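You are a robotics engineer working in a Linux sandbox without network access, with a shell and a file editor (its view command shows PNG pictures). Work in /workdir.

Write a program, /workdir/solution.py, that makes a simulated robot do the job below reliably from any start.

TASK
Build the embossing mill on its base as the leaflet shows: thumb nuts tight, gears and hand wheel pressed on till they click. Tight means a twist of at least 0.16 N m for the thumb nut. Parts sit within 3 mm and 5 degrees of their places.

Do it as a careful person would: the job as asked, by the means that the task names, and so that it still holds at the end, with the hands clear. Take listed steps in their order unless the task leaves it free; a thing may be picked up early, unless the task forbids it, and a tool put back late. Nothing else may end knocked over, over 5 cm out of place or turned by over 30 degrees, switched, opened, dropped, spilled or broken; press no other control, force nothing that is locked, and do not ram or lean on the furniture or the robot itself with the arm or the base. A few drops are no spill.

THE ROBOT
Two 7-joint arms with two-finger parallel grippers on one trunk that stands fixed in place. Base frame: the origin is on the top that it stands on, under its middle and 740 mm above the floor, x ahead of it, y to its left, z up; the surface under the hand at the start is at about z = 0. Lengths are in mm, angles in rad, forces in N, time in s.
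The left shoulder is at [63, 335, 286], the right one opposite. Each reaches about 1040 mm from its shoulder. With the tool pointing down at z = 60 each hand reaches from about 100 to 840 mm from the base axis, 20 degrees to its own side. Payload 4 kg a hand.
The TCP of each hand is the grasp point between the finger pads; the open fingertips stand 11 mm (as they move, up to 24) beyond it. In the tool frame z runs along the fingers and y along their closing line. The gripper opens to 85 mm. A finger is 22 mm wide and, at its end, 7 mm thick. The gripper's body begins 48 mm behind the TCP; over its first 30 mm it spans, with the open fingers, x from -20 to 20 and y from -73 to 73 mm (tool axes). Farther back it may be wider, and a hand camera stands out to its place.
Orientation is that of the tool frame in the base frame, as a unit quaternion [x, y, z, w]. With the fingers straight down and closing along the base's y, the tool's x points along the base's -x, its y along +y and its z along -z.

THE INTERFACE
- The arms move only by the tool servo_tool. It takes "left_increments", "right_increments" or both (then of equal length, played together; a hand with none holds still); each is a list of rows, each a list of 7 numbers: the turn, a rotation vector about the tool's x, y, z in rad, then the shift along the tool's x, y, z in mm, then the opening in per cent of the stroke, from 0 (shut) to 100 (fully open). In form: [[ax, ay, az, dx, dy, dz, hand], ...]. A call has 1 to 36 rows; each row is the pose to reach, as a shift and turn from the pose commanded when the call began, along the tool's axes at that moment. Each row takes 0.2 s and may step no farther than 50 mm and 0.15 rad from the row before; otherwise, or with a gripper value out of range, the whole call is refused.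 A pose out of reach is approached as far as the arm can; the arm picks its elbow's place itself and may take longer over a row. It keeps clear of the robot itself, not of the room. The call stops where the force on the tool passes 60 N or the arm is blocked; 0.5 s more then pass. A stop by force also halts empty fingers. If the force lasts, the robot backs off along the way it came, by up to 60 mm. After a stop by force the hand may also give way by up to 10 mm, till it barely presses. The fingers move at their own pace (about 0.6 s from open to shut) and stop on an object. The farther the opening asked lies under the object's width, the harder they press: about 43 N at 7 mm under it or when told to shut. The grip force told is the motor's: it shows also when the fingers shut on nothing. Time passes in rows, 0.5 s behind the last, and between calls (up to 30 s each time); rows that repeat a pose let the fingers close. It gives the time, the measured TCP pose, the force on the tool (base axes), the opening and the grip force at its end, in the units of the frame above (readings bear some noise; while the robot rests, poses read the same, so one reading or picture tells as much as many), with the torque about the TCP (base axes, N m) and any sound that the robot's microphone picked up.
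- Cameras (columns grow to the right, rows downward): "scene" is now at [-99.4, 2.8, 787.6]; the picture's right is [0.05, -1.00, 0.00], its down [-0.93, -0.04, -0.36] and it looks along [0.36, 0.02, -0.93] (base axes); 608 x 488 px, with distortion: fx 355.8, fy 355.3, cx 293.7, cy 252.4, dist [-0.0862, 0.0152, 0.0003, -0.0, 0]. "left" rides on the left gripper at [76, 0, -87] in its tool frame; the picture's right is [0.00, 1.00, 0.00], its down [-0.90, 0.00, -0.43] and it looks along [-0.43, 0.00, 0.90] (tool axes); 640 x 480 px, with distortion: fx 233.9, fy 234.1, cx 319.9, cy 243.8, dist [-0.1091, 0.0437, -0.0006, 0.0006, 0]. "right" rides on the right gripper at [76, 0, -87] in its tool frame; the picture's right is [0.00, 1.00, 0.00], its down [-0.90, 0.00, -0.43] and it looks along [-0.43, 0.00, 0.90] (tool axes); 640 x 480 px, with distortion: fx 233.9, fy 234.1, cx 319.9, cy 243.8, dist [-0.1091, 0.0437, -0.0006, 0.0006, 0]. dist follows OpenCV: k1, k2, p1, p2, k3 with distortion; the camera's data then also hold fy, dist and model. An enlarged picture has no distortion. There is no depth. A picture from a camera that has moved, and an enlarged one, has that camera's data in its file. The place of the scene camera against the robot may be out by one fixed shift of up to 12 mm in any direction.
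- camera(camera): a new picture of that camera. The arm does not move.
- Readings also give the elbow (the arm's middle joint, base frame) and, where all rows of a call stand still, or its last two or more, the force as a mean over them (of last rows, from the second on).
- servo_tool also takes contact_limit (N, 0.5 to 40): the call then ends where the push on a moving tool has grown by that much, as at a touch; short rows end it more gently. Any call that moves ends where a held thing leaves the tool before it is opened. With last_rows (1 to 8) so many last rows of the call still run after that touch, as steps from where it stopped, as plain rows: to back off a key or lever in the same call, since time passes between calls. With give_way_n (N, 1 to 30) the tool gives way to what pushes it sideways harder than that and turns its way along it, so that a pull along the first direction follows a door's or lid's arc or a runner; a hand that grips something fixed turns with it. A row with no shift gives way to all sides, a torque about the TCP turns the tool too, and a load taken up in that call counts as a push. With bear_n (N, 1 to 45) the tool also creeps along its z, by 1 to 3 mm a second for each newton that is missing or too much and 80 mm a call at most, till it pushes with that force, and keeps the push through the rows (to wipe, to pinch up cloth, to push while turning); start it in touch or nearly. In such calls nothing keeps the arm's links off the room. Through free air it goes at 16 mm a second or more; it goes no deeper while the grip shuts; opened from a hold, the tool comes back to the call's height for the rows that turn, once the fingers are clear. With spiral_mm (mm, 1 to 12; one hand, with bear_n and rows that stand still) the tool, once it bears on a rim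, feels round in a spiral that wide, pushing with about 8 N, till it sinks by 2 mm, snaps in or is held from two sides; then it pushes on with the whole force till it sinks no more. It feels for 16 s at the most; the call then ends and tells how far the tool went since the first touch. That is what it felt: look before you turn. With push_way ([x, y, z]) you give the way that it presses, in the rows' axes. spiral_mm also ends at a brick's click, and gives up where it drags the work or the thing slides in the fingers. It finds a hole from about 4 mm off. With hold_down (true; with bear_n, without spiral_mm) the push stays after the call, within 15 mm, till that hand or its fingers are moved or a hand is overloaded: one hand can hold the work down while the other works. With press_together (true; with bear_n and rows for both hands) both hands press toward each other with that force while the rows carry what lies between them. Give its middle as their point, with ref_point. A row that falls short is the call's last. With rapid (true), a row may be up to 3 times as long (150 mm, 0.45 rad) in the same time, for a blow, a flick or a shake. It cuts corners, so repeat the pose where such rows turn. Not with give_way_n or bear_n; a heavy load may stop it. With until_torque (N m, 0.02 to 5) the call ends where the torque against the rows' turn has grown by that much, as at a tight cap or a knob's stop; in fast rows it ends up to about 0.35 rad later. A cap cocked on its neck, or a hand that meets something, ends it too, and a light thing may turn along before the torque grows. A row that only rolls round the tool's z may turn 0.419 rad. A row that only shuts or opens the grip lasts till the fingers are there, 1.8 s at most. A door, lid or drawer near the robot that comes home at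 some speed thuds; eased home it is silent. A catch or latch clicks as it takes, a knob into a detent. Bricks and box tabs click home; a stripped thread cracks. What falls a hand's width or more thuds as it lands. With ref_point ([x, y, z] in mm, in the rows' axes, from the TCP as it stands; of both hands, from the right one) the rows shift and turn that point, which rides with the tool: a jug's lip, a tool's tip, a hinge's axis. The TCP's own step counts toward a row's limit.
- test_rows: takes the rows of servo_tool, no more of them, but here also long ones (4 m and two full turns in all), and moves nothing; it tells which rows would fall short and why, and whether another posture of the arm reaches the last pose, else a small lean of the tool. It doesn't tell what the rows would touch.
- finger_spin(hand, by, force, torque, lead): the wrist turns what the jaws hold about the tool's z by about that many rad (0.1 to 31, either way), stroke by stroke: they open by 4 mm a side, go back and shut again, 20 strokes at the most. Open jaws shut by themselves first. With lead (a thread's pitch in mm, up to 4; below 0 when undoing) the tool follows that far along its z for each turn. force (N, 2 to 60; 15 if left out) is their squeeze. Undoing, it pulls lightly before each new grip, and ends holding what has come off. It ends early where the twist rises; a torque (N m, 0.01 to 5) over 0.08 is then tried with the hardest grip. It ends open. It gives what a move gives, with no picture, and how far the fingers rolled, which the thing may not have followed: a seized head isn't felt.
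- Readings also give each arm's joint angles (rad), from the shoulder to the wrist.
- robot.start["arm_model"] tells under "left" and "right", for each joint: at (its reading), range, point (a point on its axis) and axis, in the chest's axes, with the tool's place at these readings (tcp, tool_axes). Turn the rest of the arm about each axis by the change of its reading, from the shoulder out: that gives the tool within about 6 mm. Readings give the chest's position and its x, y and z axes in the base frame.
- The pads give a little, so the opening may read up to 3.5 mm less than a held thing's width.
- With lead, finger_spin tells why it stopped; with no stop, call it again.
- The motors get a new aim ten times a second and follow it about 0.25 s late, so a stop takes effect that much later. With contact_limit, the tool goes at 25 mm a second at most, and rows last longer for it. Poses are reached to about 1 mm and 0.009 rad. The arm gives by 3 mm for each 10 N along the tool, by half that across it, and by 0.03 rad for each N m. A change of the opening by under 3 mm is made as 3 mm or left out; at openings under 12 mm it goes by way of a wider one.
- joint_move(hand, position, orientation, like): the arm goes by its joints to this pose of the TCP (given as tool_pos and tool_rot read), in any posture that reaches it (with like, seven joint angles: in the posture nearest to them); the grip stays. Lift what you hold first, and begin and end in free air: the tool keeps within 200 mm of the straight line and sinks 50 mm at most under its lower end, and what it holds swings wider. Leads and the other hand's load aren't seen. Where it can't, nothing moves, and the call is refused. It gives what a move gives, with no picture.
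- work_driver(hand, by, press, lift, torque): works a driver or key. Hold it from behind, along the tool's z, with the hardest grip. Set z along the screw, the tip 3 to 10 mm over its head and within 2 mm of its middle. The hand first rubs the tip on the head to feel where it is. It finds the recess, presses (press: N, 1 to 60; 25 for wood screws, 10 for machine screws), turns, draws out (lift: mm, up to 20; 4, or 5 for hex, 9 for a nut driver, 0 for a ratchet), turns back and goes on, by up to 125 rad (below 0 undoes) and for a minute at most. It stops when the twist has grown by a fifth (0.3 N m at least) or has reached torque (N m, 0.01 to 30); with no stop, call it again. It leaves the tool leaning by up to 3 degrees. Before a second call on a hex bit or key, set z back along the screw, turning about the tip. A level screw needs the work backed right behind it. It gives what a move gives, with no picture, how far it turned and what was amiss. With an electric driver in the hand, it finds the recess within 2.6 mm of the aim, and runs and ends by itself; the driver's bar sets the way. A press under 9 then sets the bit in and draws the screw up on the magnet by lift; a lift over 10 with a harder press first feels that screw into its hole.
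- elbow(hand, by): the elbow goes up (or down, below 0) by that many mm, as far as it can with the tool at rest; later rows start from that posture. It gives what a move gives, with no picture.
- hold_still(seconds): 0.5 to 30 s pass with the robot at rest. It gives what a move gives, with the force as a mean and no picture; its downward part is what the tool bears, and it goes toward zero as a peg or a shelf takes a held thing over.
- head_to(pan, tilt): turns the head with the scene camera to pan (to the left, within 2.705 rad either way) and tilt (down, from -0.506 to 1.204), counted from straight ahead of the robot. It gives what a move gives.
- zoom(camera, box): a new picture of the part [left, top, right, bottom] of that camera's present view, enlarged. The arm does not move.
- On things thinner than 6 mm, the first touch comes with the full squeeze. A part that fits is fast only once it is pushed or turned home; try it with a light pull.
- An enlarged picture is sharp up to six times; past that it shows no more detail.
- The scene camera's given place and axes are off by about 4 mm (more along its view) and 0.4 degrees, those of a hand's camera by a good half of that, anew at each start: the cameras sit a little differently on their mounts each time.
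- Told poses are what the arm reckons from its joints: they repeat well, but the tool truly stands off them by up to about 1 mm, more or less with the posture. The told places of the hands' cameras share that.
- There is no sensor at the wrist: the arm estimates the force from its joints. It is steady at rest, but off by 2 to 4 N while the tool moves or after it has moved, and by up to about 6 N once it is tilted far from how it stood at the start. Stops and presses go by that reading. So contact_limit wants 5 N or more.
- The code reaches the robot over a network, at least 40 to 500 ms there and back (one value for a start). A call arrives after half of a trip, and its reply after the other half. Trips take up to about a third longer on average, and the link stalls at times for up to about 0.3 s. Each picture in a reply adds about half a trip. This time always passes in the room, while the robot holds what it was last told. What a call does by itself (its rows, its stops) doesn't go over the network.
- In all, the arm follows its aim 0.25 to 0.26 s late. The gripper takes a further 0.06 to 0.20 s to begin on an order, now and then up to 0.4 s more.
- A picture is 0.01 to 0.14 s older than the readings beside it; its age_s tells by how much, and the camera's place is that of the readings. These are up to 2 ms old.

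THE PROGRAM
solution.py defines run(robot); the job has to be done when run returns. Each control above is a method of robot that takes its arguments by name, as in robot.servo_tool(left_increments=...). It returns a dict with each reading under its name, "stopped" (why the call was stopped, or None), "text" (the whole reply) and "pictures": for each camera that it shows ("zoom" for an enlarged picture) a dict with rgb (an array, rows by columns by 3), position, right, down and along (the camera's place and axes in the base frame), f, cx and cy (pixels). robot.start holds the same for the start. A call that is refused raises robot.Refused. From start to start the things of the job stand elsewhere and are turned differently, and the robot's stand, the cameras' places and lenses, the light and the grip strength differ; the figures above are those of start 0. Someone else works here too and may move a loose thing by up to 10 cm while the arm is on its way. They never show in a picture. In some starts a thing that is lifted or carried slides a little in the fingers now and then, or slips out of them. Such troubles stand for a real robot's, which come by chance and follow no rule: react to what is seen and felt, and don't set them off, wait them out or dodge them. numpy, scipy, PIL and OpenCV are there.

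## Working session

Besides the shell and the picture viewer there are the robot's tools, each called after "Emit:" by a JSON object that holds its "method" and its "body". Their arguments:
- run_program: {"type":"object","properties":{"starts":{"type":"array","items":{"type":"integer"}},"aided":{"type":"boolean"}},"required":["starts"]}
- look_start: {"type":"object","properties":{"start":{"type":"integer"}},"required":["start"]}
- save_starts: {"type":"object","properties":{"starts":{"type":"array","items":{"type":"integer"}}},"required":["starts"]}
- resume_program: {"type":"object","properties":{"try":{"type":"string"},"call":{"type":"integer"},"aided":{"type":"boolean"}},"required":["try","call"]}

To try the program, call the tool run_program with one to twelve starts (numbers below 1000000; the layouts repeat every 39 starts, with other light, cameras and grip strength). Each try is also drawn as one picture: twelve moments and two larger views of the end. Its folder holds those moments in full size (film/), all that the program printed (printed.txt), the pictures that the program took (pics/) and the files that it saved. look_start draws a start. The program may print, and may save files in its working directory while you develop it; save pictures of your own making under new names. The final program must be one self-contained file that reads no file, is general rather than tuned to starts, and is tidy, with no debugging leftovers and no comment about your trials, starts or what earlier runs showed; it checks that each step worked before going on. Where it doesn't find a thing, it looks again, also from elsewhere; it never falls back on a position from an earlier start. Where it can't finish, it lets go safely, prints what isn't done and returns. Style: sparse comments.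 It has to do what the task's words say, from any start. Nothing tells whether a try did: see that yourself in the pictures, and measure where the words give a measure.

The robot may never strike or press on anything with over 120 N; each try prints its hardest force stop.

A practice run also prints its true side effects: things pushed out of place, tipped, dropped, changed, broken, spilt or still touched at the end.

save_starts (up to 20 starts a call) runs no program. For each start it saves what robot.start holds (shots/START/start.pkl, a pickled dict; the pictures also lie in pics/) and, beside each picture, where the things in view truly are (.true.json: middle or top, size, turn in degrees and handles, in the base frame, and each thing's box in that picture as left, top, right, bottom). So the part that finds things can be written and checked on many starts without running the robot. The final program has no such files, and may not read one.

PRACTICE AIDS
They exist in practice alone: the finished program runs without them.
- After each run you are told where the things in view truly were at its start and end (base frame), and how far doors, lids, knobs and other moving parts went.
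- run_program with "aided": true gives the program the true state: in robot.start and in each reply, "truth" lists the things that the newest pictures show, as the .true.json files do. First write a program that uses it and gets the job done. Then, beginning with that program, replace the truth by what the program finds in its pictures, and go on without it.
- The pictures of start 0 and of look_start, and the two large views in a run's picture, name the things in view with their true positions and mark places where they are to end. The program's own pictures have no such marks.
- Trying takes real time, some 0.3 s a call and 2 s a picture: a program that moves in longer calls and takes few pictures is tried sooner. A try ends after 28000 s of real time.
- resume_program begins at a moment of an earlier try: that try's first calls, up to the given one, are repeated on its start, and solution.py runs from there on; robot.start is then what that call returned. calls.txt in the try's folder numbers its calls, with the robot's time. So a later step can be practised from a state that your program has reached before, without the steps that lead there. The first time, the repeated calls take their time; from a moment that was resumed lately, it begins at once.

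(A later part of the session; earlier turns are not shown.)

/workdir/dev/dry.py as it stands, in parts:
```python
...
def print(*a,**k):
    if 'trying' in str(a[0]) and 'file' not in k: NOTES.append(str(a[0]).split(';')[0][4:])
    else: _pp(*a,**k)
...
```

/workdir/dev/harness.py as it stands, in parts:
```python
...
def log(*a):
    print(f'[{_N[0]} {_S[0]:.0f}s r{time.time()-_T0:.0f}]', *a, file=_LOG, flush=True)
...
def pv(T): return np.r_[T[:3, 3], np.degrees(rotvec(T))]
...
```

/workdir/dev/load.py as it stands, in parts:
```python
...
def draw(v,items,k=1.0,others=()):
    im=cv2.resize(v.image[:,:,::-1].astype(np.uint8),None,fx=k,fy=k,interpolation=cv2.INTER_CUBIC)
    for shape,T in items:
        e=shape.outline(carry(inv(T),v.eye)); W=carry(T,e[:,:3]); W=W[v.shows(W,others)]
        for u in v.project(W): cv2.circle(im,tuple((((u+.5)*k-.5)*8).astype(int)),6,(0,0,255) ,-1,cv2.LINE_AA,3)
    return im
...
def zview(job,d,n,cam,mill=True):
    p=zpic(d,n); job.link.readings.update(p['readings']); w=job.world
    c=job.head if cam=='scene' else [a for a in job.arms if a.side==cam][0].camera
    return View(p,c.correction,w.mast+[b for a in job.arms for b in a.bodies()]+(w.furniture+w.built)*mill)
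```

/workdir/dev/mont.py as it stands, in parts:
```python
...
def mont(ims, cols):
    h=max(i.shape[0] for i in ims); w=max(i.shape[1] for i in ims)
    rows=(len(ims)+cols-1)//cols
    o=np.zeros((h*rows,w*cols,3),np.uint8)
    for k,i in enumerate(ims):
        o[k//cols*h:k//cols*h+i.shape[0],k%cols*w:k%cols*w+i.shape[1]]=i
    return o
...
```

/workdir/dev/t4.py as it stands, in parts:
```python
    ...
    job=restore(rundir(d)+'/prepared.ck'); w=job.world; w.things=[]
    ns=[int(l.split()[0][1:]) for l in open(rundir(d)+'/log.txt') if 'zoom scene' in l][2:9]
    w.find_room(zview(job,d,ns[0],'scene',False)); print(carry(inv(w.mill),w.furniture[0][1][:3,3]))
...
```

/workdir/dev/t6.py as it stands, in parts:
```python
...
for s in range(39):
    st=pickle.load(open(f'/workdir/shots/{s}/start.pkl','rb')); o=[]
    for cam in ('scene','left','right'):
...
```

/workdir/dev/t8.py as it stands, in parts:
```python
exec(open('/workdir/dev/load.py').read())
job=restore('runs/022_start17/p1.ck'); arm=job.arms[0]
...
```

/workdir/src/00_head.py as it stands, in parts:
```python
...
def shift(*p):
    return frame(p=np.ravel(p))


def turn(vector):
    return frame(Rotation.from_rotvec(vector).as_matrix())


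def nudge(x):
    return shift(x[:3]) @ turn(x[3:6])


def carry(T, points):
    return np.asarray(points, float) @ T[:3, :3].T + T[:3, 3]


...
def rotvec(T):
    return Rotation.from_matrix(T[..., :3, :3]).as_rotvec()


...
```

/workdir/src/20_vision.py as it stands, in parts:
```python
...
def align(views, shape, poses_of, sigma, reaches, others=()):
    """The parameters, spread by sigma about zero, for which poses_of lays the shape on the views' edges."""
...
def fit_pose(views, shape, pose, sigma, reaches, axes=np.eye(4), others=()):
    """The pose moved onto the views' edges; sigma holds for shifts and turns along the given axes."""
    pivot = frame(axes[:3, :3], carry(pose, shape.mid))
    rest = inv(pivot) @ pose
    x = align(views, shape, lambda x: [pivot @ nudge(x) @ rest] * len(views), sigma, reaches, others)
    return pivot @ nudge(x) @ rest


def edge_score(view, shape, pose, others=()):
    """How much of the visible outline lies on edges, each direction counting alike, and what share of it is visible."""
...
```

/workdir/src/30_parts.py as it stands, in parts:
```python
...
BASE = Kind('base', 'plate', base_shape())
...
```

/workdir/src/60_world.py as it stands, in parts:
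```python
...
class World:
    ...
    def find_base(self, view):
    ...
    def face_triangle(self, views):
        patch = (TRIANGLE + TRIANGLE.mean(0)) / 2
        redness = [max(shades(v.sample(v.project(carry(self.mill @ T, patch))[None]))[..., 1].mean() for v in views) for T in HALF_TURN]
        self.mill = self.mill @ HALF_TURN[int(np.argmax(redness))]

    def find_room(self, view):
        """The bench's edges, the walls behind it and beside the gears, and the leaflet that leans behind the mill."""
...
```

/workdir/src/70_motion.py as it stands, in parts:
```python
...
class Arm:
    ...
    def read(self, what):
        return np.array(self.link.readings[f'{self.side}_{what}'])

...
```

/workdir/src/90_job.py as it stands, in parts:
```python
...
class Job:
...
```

View /workdir/view/a.jpg

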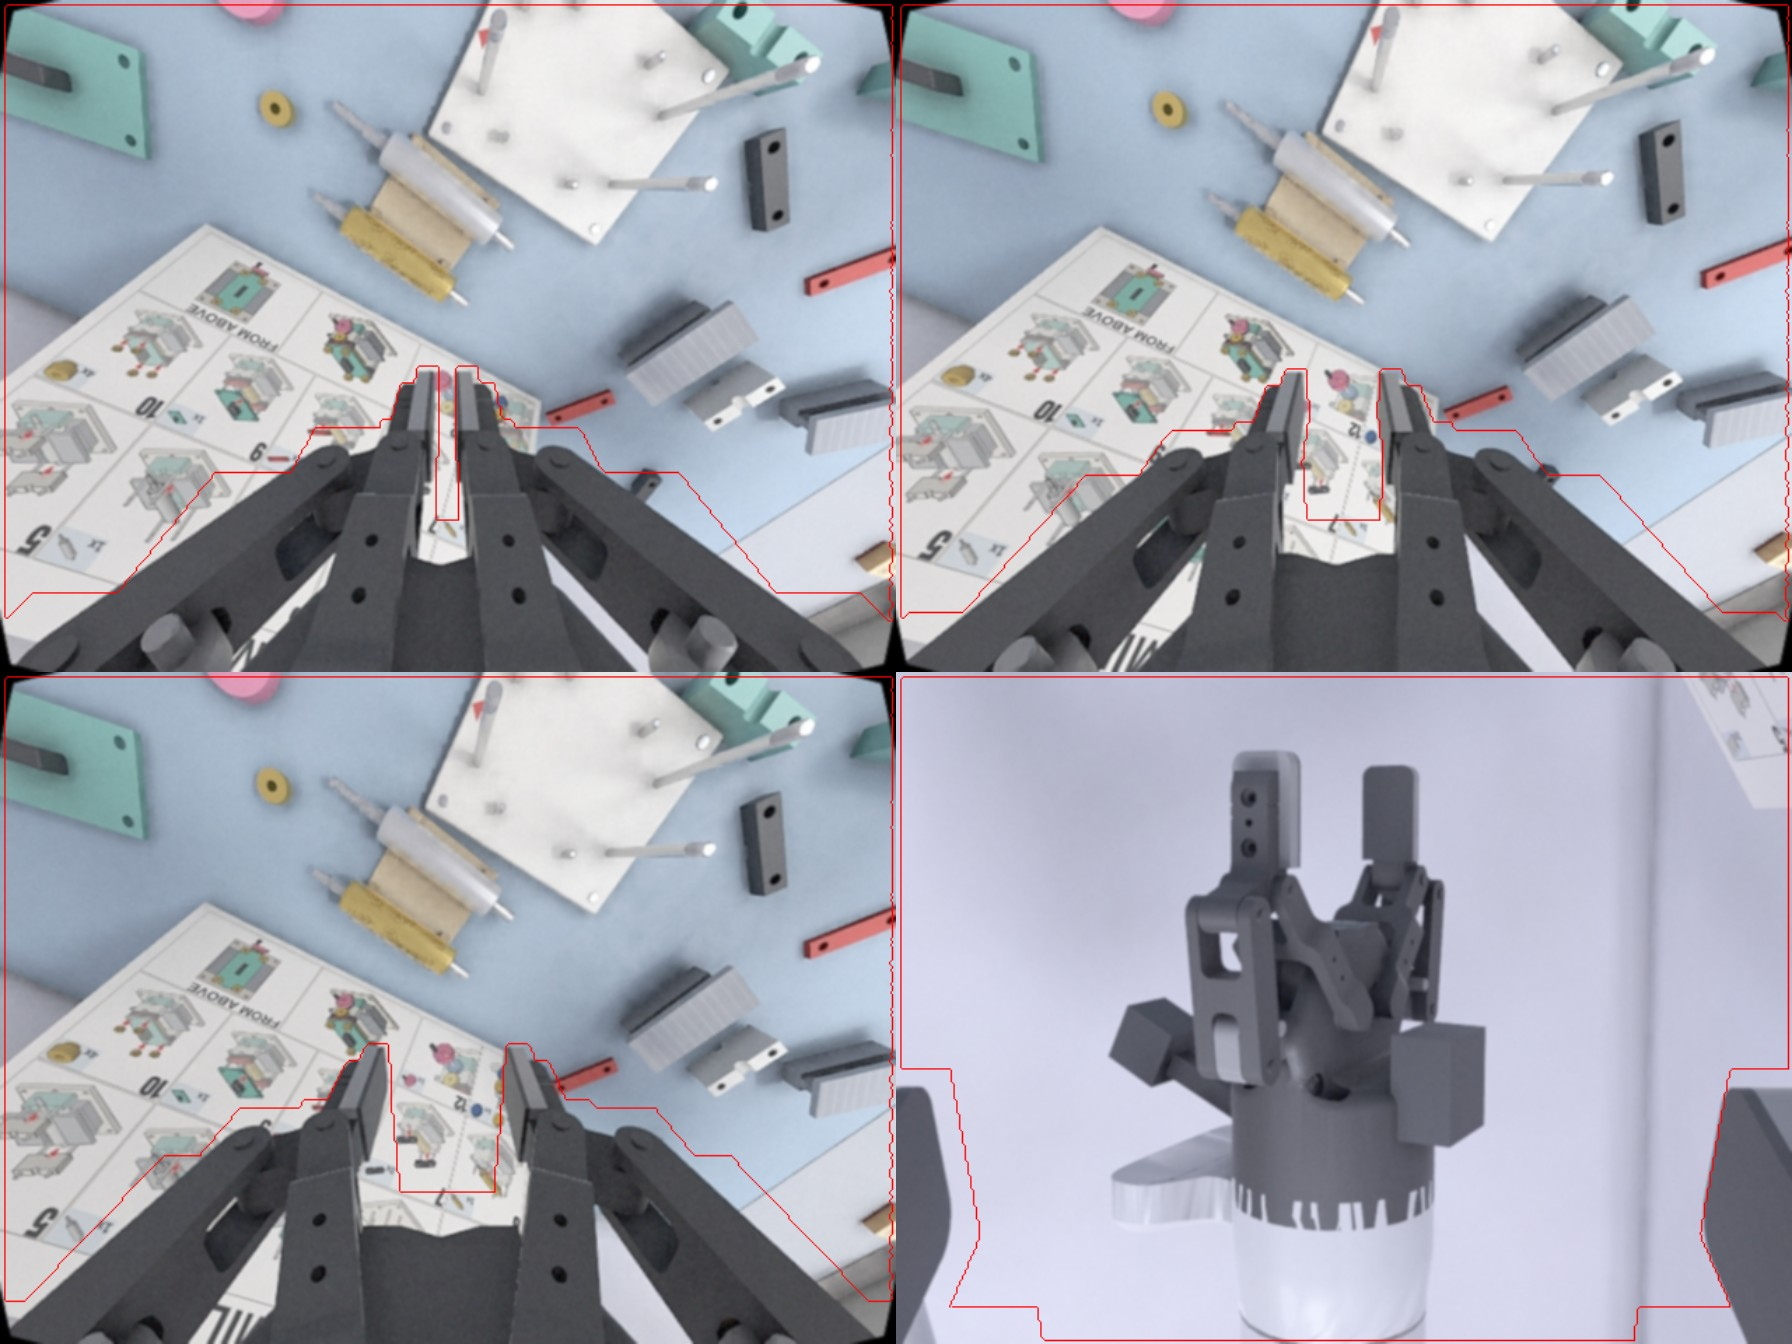

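```bash
cd /workdir; cat > dev/t9.py <<'EOF'
exec(open('/workdir/dev/load.py').read())
d=sys.argv[1]; s=int(d.split('start')[1])
st=pickle.load(open(f'/workdir/shots/{s}/start.pkl','rb')); _ROBOT[0].start=st; job=Job(_ROBOT[0]); world=job.world
whole=zview(job,d,1,'scene',False); world.mill=world.find_base(whole); print(pv(world.mill))
close=zview(job,d,2,'scene',False)
world.mill = fit_pose([close], BASE.shape, world.mill, [4, 4, 4, 0.005, 0.005, 0.02], [4, 3, 2, 1.5]); print(pv(world.mill),edge_score(close,BASE.shape,world.mill))
world.face_triangle([close]); world.find_room(whole)
views=[zview(job,d,n,'right',False) for n in (5,7,9,11)]
start = shift(*world.mill[:2, 3], 0) @ turn(Z * rotvec(world.mill)[2])
def poses(x): return [v.told @ inv(nudge(x[6:])) @ inv(v.told) @ start @ nudge(x[:6]) for v in views]
x = align(views, BASE.shape, poses, [12, 12, 0.4, 0.002, 0.002, 0.03, 3, 3, 3, 0.006, 0.006, 0.006], [14, 10, 7, 5, 3, 2, 1.5, 1, 0.6])
print(x,[edge_score(v, BASE.shape, T)[0] for v, T in zip(views, poses(x))])
ims=[draw(close,[(BASE.shape,world.mill)])]+[draw(v,[(BASE.shape,T)]) for v,T in zip(views,poses(x))]+[draw(views[0],[(BASE.shape,start)])]
cv2.imwrite('view/a.jpg',mont([cv2.resize(i,(640,480)) for i in ims],3),[1,90])
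EOF
OMP_NUM_THREADS=1 python3 dev/t9.py runs/022_start12
```

```text
[ 310.03  114.95    4.14    0.43    0.07 -179.53]
[ 308.3   113.35    4.72    0.07   -0.09 -179.97] (np.float64(0.6670835811644644), 1.0)
[-6.99 -2.2  -0.92  0.   -0.    0.    0.24  0.38 -1.3  -0.    0.01 -0.  ] [np.float64(0.6755270294363773), np.float64(0.29167564037222143), np.float64(0.2461552415126654), np.float64(0.2838811927476265)]
```

View /workdir/view/a.jpg

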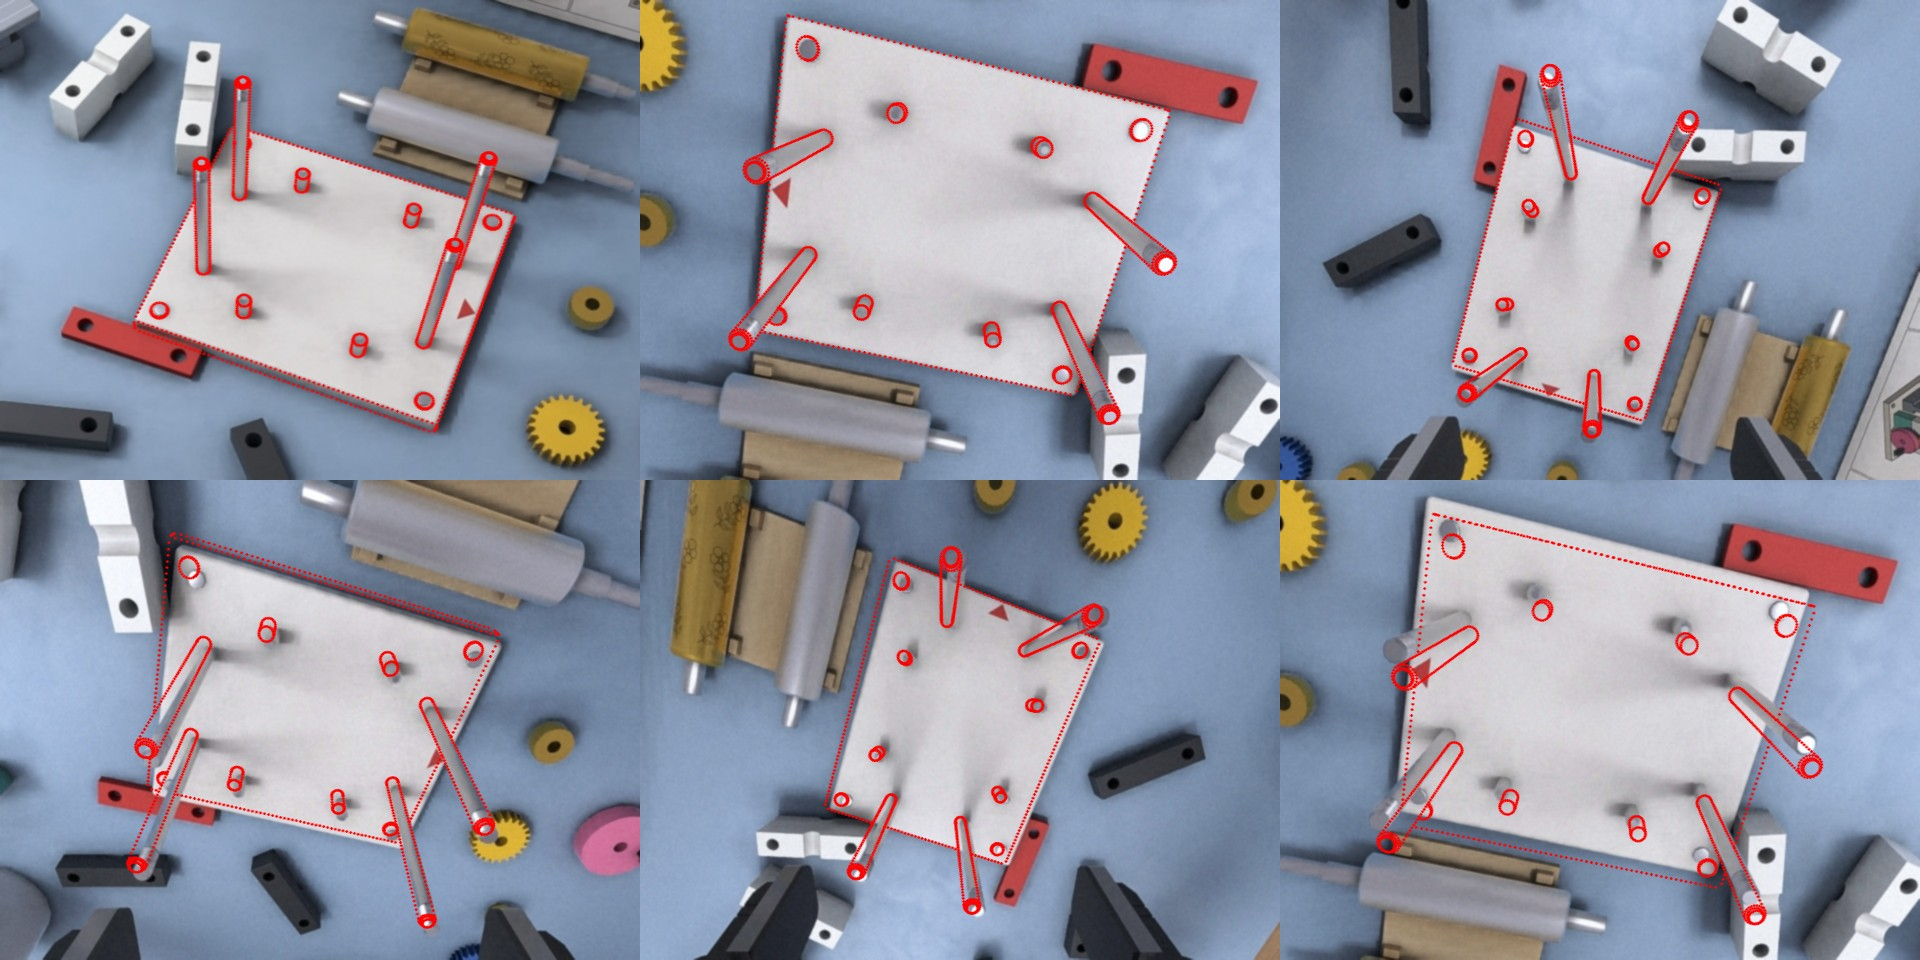

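```bash
cd /workdir; cat > dev/t9.py <<'EOF'
exec(open('/workdir/dev/load.py').read())
from scipy.optimize import least_squares
import re
for d in sys.argv[1:]:
  s=int(d.split('start')[1]); d='runs/'+d
  st=pickle.load(open(f'/workdir/shots/{s}/start.pkl','rb')); _ROBOT[0].start=st; job=Job(_ROBOT[0]); world=job.world
  whole=zview(job,d,1,'scene',False); world.mill=world.find_base(whole)
  close=zview(job,d,2,'scene',False)
  world.mill = fit_pose([close], BASE.shape, world.mill, [4, 4, 4, 0.005, 0.005, 0.02], [4, 3, 2, 1.5]); print(d,pv(world.mill))
  world.face_triangle([close]); world.find_room(whole)
  Ls=open(d+'/log.txt').read()
  for side in ('right','left'):
    ns=[int(n) for n in re.findall(r'\[(\d+) [^\]]*\] zoom '+side,Ls)][:4]
    if len(ns)<4: continue
    views=[zview(job,d,n,side,False) for n in ns]
    start = shift(*world.mill[:2, 3], 0) @ turn(Z * rotvec(world.mill)[2])
    seen=[fit_pose([v],BASE.shape,start,[10,10,4,0.008,0.008,0.02],[16,12,9,7,5,4,3,2,1.5,1,0.6]) for v in views]
    sc=[edge_score(v,BASE.shape,S)[0] for v,S in zip(views,seen)]
    print(side,np.round(sc,2)); 
    for S in seen: print('    ',pv(S))
    def poses(x): return [v.told @ inv(nudge(x[6:])) @ inv(v.told) @ start @ nudge(x[:6]) for v in views]
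    sigma=np.array([12, 12, 0.4, 0.001, 0.001, 0.03, 3, 3, 4, 0.006, 0.006, 0.006])
    def misses(u):
        out=[u]
        for v,T,S in zip(views,poses(u*sigma),seen):
            D=inv(v.told)@S@inv(T)@v.told; c=carry(inv(v.told)@S,40*Z)
            out+=[(carry(D,c)-c)/(0.6,0.6,0.8),rotvec(D)/0.002]
        return np.concatenate(out)
    r=least_squares(misses,np.zeros(12)); x=r.x*sigma
    print('  mill',pv(start@nudge(x[:6])),'corr',pv(nudge(x[6:])),'res',np.abs(r.fun[12:]).max().round(1),r.fun[12:].std().round(2))
EOF
OMP_NUM_THREADS=1 python3 dev/t9.py 022_start12 022_start30 022_start17 020_start17 011_start12 2>&1 | cut -c1-200; grep -h "mill \[" runs/011*/log.txt | cut -c1-330
```

```text
runs/022_start12 [ 308.3   113.35    4.72    0.07   -0.09 -179.97]
right [0.69 0.7  0.69 0.67]
     [301.61 108.99  -1.97  -0.07  -0.15  -0.09]
     [299.01 106.9   -2.72  -0.46   0.01  -0.1 ]
     [296.52 109.3   -1.38  -0.08   0.15  -0.09]
     [299.35 111.65  -2.57   0.25   0.    -0.1 ]
  mill [299.22 109.2   -0.08  -0.04  -0.     0.04] corr [ 0.31 -0.1  -2.5   0.23  0.11 -0.1 ] res 1.4 0.43
runs/022_start30 [ 299.   -196.19   -3.79    0.15    0.      0.28]
right [0.69 0.63 0.63 0.63]
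     [ 295.68 -191.04   -3.     -0.39   -0.03   -0.02]
     [ 297.27 -191.47   -3.51    0.13   -0.17   -0.  ]
     [ 297.71 -190.17   -3.66    0.52    0.07   -0.07]
     [ 296.33 -189.02   -3.61   -0.04    0.29   -0.03]
  mill [ 296.66 -190.16   -0.11    0.03    0.02   -0.06] corr [-1.75  0.25 -3.17 -0.3   0.13  0.09] res 1.4 0.52
left [0.63 0.63 0.44 0.65]
     [ 296.19 -191.93   -2.14   -0.02    0.14   -0.17]
     [ 299.05 -193.46   -2.04   -0.02   -0.03   -0.15]
     [ 301.46 -190.51    0.3    -0.2    -0.32   -0.27]
     [ 296.97 -188.12   -2.32   -0.09    0.2    -0.14]
  mill [ 298.32 -190.87   -0.04   -0.04    0.     -0.08] corr [ 1.38  1.89 -0.74 -0.08  0.08 -0.08] res 3.1 1.06
runs/022_start17 [ 290.06    9.55   -0.78   -0.95   -0.32 -179.96]
right [0.7  0.68 0.7  0.47]
     [297.02   8.85   1.9   -0.07   0.1   -0.07]
     [295.33  11.31   1.61  -0.05   0.28  -0.09]
     [297.87  15.83   1.65   0.31   0.17  -0.15]
     [300.74  13.07   0.66  -0.12  -1.01  -0.23]
  mill [297.68  12.36  -0.06   0.02  -0.06   0.15] corr [ 0.64 -0.79  1.47 -0.09  0.47 -0.12] res 4.2 1.35
left [0.66 0.61 0.68 0.67]
     [294.97  12.24   7.51  -0.13   0.13   0.03]
     [294.32  11.63   6.81   0.1    0.01   0.02]
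     [298.07   8.38   7.25   0.18   0.23  -0.05]
     [297.79  10.63   6.75  -0.09   0.37   0.01]
  mill [295.96  10.55   0.13   0.01   0.09  -0.05] corr [-2.51 -1.41  6.86  0.1   0.11  0.11] res 1.1 0.47
runs/020_start17 [ 290.06    9.55   -0.77   -0.95   -0.32 -179.96]
right [0.7  0.68 0.7  0.47]
     [297.34   9.27   1.82  -0.05   0.1   -0.06]
     [295.53  11.14   1.6   -0.05   0.27  -0.1 ]
     [297.92  15.94   1.65   0.33   0.17  -0.15]
     [300.4   12.7    0.61   0.01  -1.05  -0.13]
  mill [297.71  12.36  -0.06   0.04  -0.07   0.19] corr [ 0.32 -0.67  1.46 -0.06  0.49 -0.13] res 4.4 1.37
left [0.66 0.61 0.68 0.67]
     [295.17  12.31   7.59  -0.1    0.13   0.03]
     [294.46  11.67   6.73   0.1   -0.01   0.02]
     [298.09   8.84   7.27   0.22   0.22  -0.06]
     [297.6   10.37   6.89  -0.08   0.4    0.01]
  mill [296.    10.63   0.13   0.01   0.09  -0.07] corr [-2.41 -1.59  6.85  0.09  0.13  0.12] res 1.1 0.46
runs/011_start12 [ 308.31  113.35    4.71    0.07   -0.09 -179.97]
right [0.69 0.7  0.7  0.67]
     [301.55 109.09  -1.87  -0.05  -0.14  -0.09]
     [299.01 107.04  -2.84  -0.44   0.02  -0.1 ]
     [296.62 109.32  -1.26  -0.08   0.15  -0.09]
     [299.27 111.71  -2.54   0.23   0.02  -0.09]
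  mill [299.22 109.27  -0.08  -0.04   0.     0.04] corr [ 0.3  -0.13 -2.47  0.23  0.1  -0.11] res 1.4 0.42
left [0.69 0.49 0.7  0.66]
     [295.61 108.25   2.16  -0.01  -0.07  -0.05]
     [296.37 112.74   1.09   0.62   0.6   -0.11]
     [302.53 111.12   1.93  -0.28  -0.01  -0.03]
     [301.48 106.24   1.48  -0.19  -0.01   0.01]
  mill [299.15 109.55   0.03   0.01   0.05   0.58] corr [ 1.81 -1.96  0.9   0.07  0.41 -0.52] res 4.0 1.32
[28 45s r55] mill [299.01 109.6   -0.19  -0.2   -0.02   0.01] bench [-347.48 -599.86  451.47  599.73] corr [array([ 3.64, -2.72,  1.07, -0.03, -0.02, -0.06]), array([ 0.48, -0.5 , -1.57,  0.2 ,  0.04,  0.02]), array([-1.93, 10.09, -0.19, -0.07,  0.12, -0.04])] [array([-0.59, -0.1 , -0.43,  0.89, -0.18,  1.21,  2.2 ]), array([ 2.
```

```bash
cd /workdir && wc -l src/*.py dev/*.py && cat dev/build.sh dev/cfg.txt dev/hook.py dev/main_steps.py dev/harness.py
```

```text
    65 src/00_head.py
   150 src/10_shapes.py
   117 src/20_vision.py
   129 src/30_parts.py
   133 src/40_detect.py
   148 src/50_arm.py
   143 src/60_world.py
   239 src/70_motion.py
   128 src/80_plan.py
   112 src/85_fit.py
   290 src/90_job.py
    50 dev/basic.py
   101 dev/basic2.py
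    25 dev/col.py
    25 dev/dims.py
    20 dev/dims2.py
    29 dev/dims3.py
    29 dev/dims4.py
    95 dev/dry.py
     1 dev/dry_patch.py
    19 dev/exp.py
    29 dev/feas.py
    81 dev/harness.py
     7 dev/hook.py
    34 dev/kin.py
    32 dev/kin0.py
    24 dev/lay.py
    35 dev/load.py
     6 dev/main_exp.py
    19 dev/main_steps.py
     8 dev/main_survey.py
    14 dev/meas.py
    25 dev/mkworlds.py
    17 dev/mont.py
     7 dev/show.py
     9 dev/t1.py
    20 dev/t2.py
     7 dev/t3.py
    10 dev/t4.py
    14 dev/t5.py
    16 dev/t6.py
     9 dev/t7.py
    13 dev/t8.py
    30 dev/t9.py
     8 dev/zs.py
  2522 total
#!/bin/bash
cd /workdir
if [ -z "$1" ]; then cat src/*.py > solution.py; else cat src/*.py dev/harness.py dev/main_$1.py > solution.py; fi
python3 -m py_compile solution.py && wc -l solution.py
dict(skip=(15,16,17))
_lv = Fitting.leave
def _lv2(self):
    held, place = self.arm.held, self.place
    self.arm.sight_load(); self.sight_seat()
    self.arm.held, self.place = held, place
    _lv(self)
Fitting.leave = _lv2
def run(robot):
    _ROBOT[0] = robot
    cfg = eval(open('/workdir/dev/cfg.txt').read())
    try:
        if cfg.get('from'): job = restore('/workdir/runs/' + cfg['from'] + '.ck')
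        else:
            job = Job(robot); job.prepare(); save(job, 'prepared')
            log('mill', pv(job.world.mill), 'bench', job.world.bench.ravel(), 'corr', [pv(c.correction) for c in (job.arms[0].camera, job.arms[1].camera, job.head)])
        n = 0
        for kind, seats in STEPS:
            for k in range(len(seats)):
                n += 1
                if n > cfg.get('upto', 20): return
                if n in cfg.get('skip', ()) or len(job.open_seats(seats)) < len(seats) - k: continue
                log('=====', n, kind.name)
                job.fit(kind, job.open_seats(seats)); save(job, f'p{n}')
        job.clear_hands(); log('DONE'); _print('DONE', _T0, time.time())
    except Exception:
        log(traceback.format_exc()); _print('EXC', traceback.format_exc()[-150:], _T0, time.time())


# ======== dev harness
import pickle, time, os, traceback, sys
np.set_printoptions(precision=2, suppress=True, linewidth=200)
_LOG = sys.stdout if '_OFFLINE' in globals() else open('log.txt', 'w'); _N = [0]; _T0 = time.time(); _S = [0.0]; _ROBOT = [None]; _CMD = {}
def log(*a):
    print(f'[{_N[0]} {_S[0]:.0f}s r{time.time()-_T0:.0f}]', *a, file=_LOG, flush=True)
_print = print
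def print(*a, **k):
    if 'file' in k: _print(*a, **k)
    elif '_OFFLINE' in globals(): _print(*a, **k)
    else: log('PRINT', *a)
def pv(T): return np.r_[T[:3, 3], np.degrees(rotvec(T))]
_call = Link.__call__
def _logged(self, control, **arguments):
    try: r = _call(self, control, **arguments)
    except Trouble as e: log('REFUSED', e); raise
    _N[0] += 1; _S[0] = r.get('time_s', _S[0])
    if control == 'zoom':
        p = dict(r['pictures']['zoom']); p['rgb'] = cv2.imencode('.jpg', p['rgb'], [1, 97])[1]; p['readings'] = {k: v for k, v in self.readings.items() if k not in ('pictures', 'text', 'arm_model')}
        pickle.dump(p, open(f'z{_N[0]}.pkl', 'wb')); log('zoom', arguments['camera'], arguments['box'])
    else:
        h = arguments.get('hand') or ('left' if 'left_increments' in arguments else 'right')
        n = len(arguments.get(h + '_increments', ()))
        R = self.readings
        M = frame(Rotation.from_quat(R[h + '_tool_rot']).as_matrix(), R[h + '_tool_pos'])
        if n and not r['stopped'] and h in _CMD and 'bear_n' not in arguments: row = arguments[h + '_increments'][-1]; _CMD[h] = _CMD[h] @ shift(row[3:6]) @ turn(row[:3])
        else: _CMD[h] = M
        err = np.r_[(M - _CMD[h])[:3, 3], np.degrees(rotvec(M @ inv(_CMD[h])))].round(1)
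        log(control, h, n, {k: v for k, v in arguments.items() if 'increments' not in k and k not in ('hand', 'position', 'orientation')}, R[h + '_tool_pos'], 'gap', R[h + '_finger_gap'], 'F', R[h + '_wrist_force'], 'err', err, 'STOP ' + r['stopped'] if r['stopped'] else '', ('HEARD ' + str(r['heard'])) if r.get('heard') else '')
        if control not in ('servo_tool',) or r['stopped'] or set(arguments) - {h + '_increments', 'contact_limit'} or 'click' in r['text'] or 'thud' in r['text']: log('   text:', ' | '.join(l for l in r['text'].split('\n') if not l.startswith(('left_', 'right_', 'chest', 'head', 'time_s'))))
    return r
Link.__call__ = _logged
class _P(pickle.Pickler):
    def persistent_id(self, o):
        if o is _ROBOT[0]: return '@robot'
        if isinstance(o, np.ndarray):
            for i, (_, seats) in enumerate(STEPS):
                for j, x in enumerate(seats):
                    if x is o: return f'STEPS[{i}][1][{j}]'
        if isinstance(o, (type, Kind, Shape)):
            for k, v in globals().items():
                if v is o: return k
class _U(pickle.Unpickler):
    def persistent_load(self, k): return _ROBOT[0] if k == '@robot' else eval(k)
def save(job, name):
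    job.link.readings.pop('pictures', None)
    _P(open(name + '.ck', 'wb')).dump((job, _N[0])); log('CKPT', name, 'call', _N[0])
def restore(path):
    job, _N[0] = _U(open(path, 'rb')).load(); job.link.clicks = 0
    for a in job.arms: a.setbacks = []
    for t in job.world.things:
        if t.seat is not None: t.seat = [x for _, S in STEPS for x in S if np.allclose(x[:3, 3], t.seat[:3, 3])][0]
    job.link.readings.update(_ROBOT[0].start); return job
_update = World.update
def _upd(self, views, near, reach, *a, **k):
    seen = _update(self, views, near, reach, *a, **k)
    log('update', len(self.loose), [(t.kind.name, *t.middle.round(1).tolist(), round(float(np.degrees(rotvec(t.pose)[2]))), round(float(t.score), 2)) for t in seen])
    return seen
World.update = _upd

def _wrap(cls, name, fmt):
    f = getattr(cls, name)
    def g(self, *a, **k):
        t = time.time(); r = f(self, *a, **k); log(name, fmt(self, r, *a, **k), f'({time.time()-t:.1f}s)'); return r
    setattr(cls, name, g)
_wrap(Job, 'choose', lambda s, r, *a: r[0] and (r[0].thing.kind.name, r[0].arm.side, round(float(r[0].cost), 2), 'grasp', pv(r[0].grasp.pose), 'tilt', round(float(np.degrees(np.arccos(np.clip(-(r[0].thing.pose @ r[0].grasp.pose)[2, 2], -1, 1))))), 'open', r[0].opening, 'rel', round(float(r[0].release), 1), 'RELOCATE' if r[1] is None else r[1][:3, 3]))
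_sl = Arm.sight_load
def _sl2(arm):
    h = arm.held; r = _sl(arm); c = arm.load.kind.shape.mid
    log('sight_load', r if r is None else np.round(r, 2), 'moved', carry(arm.held, c) - carry(h, c), np.degrees(rotvec(arm.held @ inv(h))), 'at', carry(arm.held, c)); return r
Arm.sight_load = _sl2
_wrap(Fitting, 'sight_seat', lambda s, r, *a: (pv(inv(s.world.mill @ s.seat) @ s.place), 'part', pv(inv(s.place) @ s.arm.tool @ s.arm.held @ inv(s.plan.twin))))
_wrap(Fitting, 'advance', lambda s, r, *a: (r, a, 'part', pv(inv(s.place) @ s.arm.tool @ s.arm.held @ inv(s.plan.twin))))
_wrap(Fitting, 'offset', lambda s, r: (s.kind.name, round(float(r[0]), 2), pv(r[1])))
_pr = Arm.press
def _pr2(arm, *a, **k):
    r = _pr(arm, *a, **k); log('pressed', round(float(r), 2), 'moment', arm.read('moment')); return r
Arm.press = _pr2
if os.path.exists('/workdir/dev/hook.py') and '_OFFLINE' not in globals(): exec(open('/workdir/dev/hook.py').read())
```

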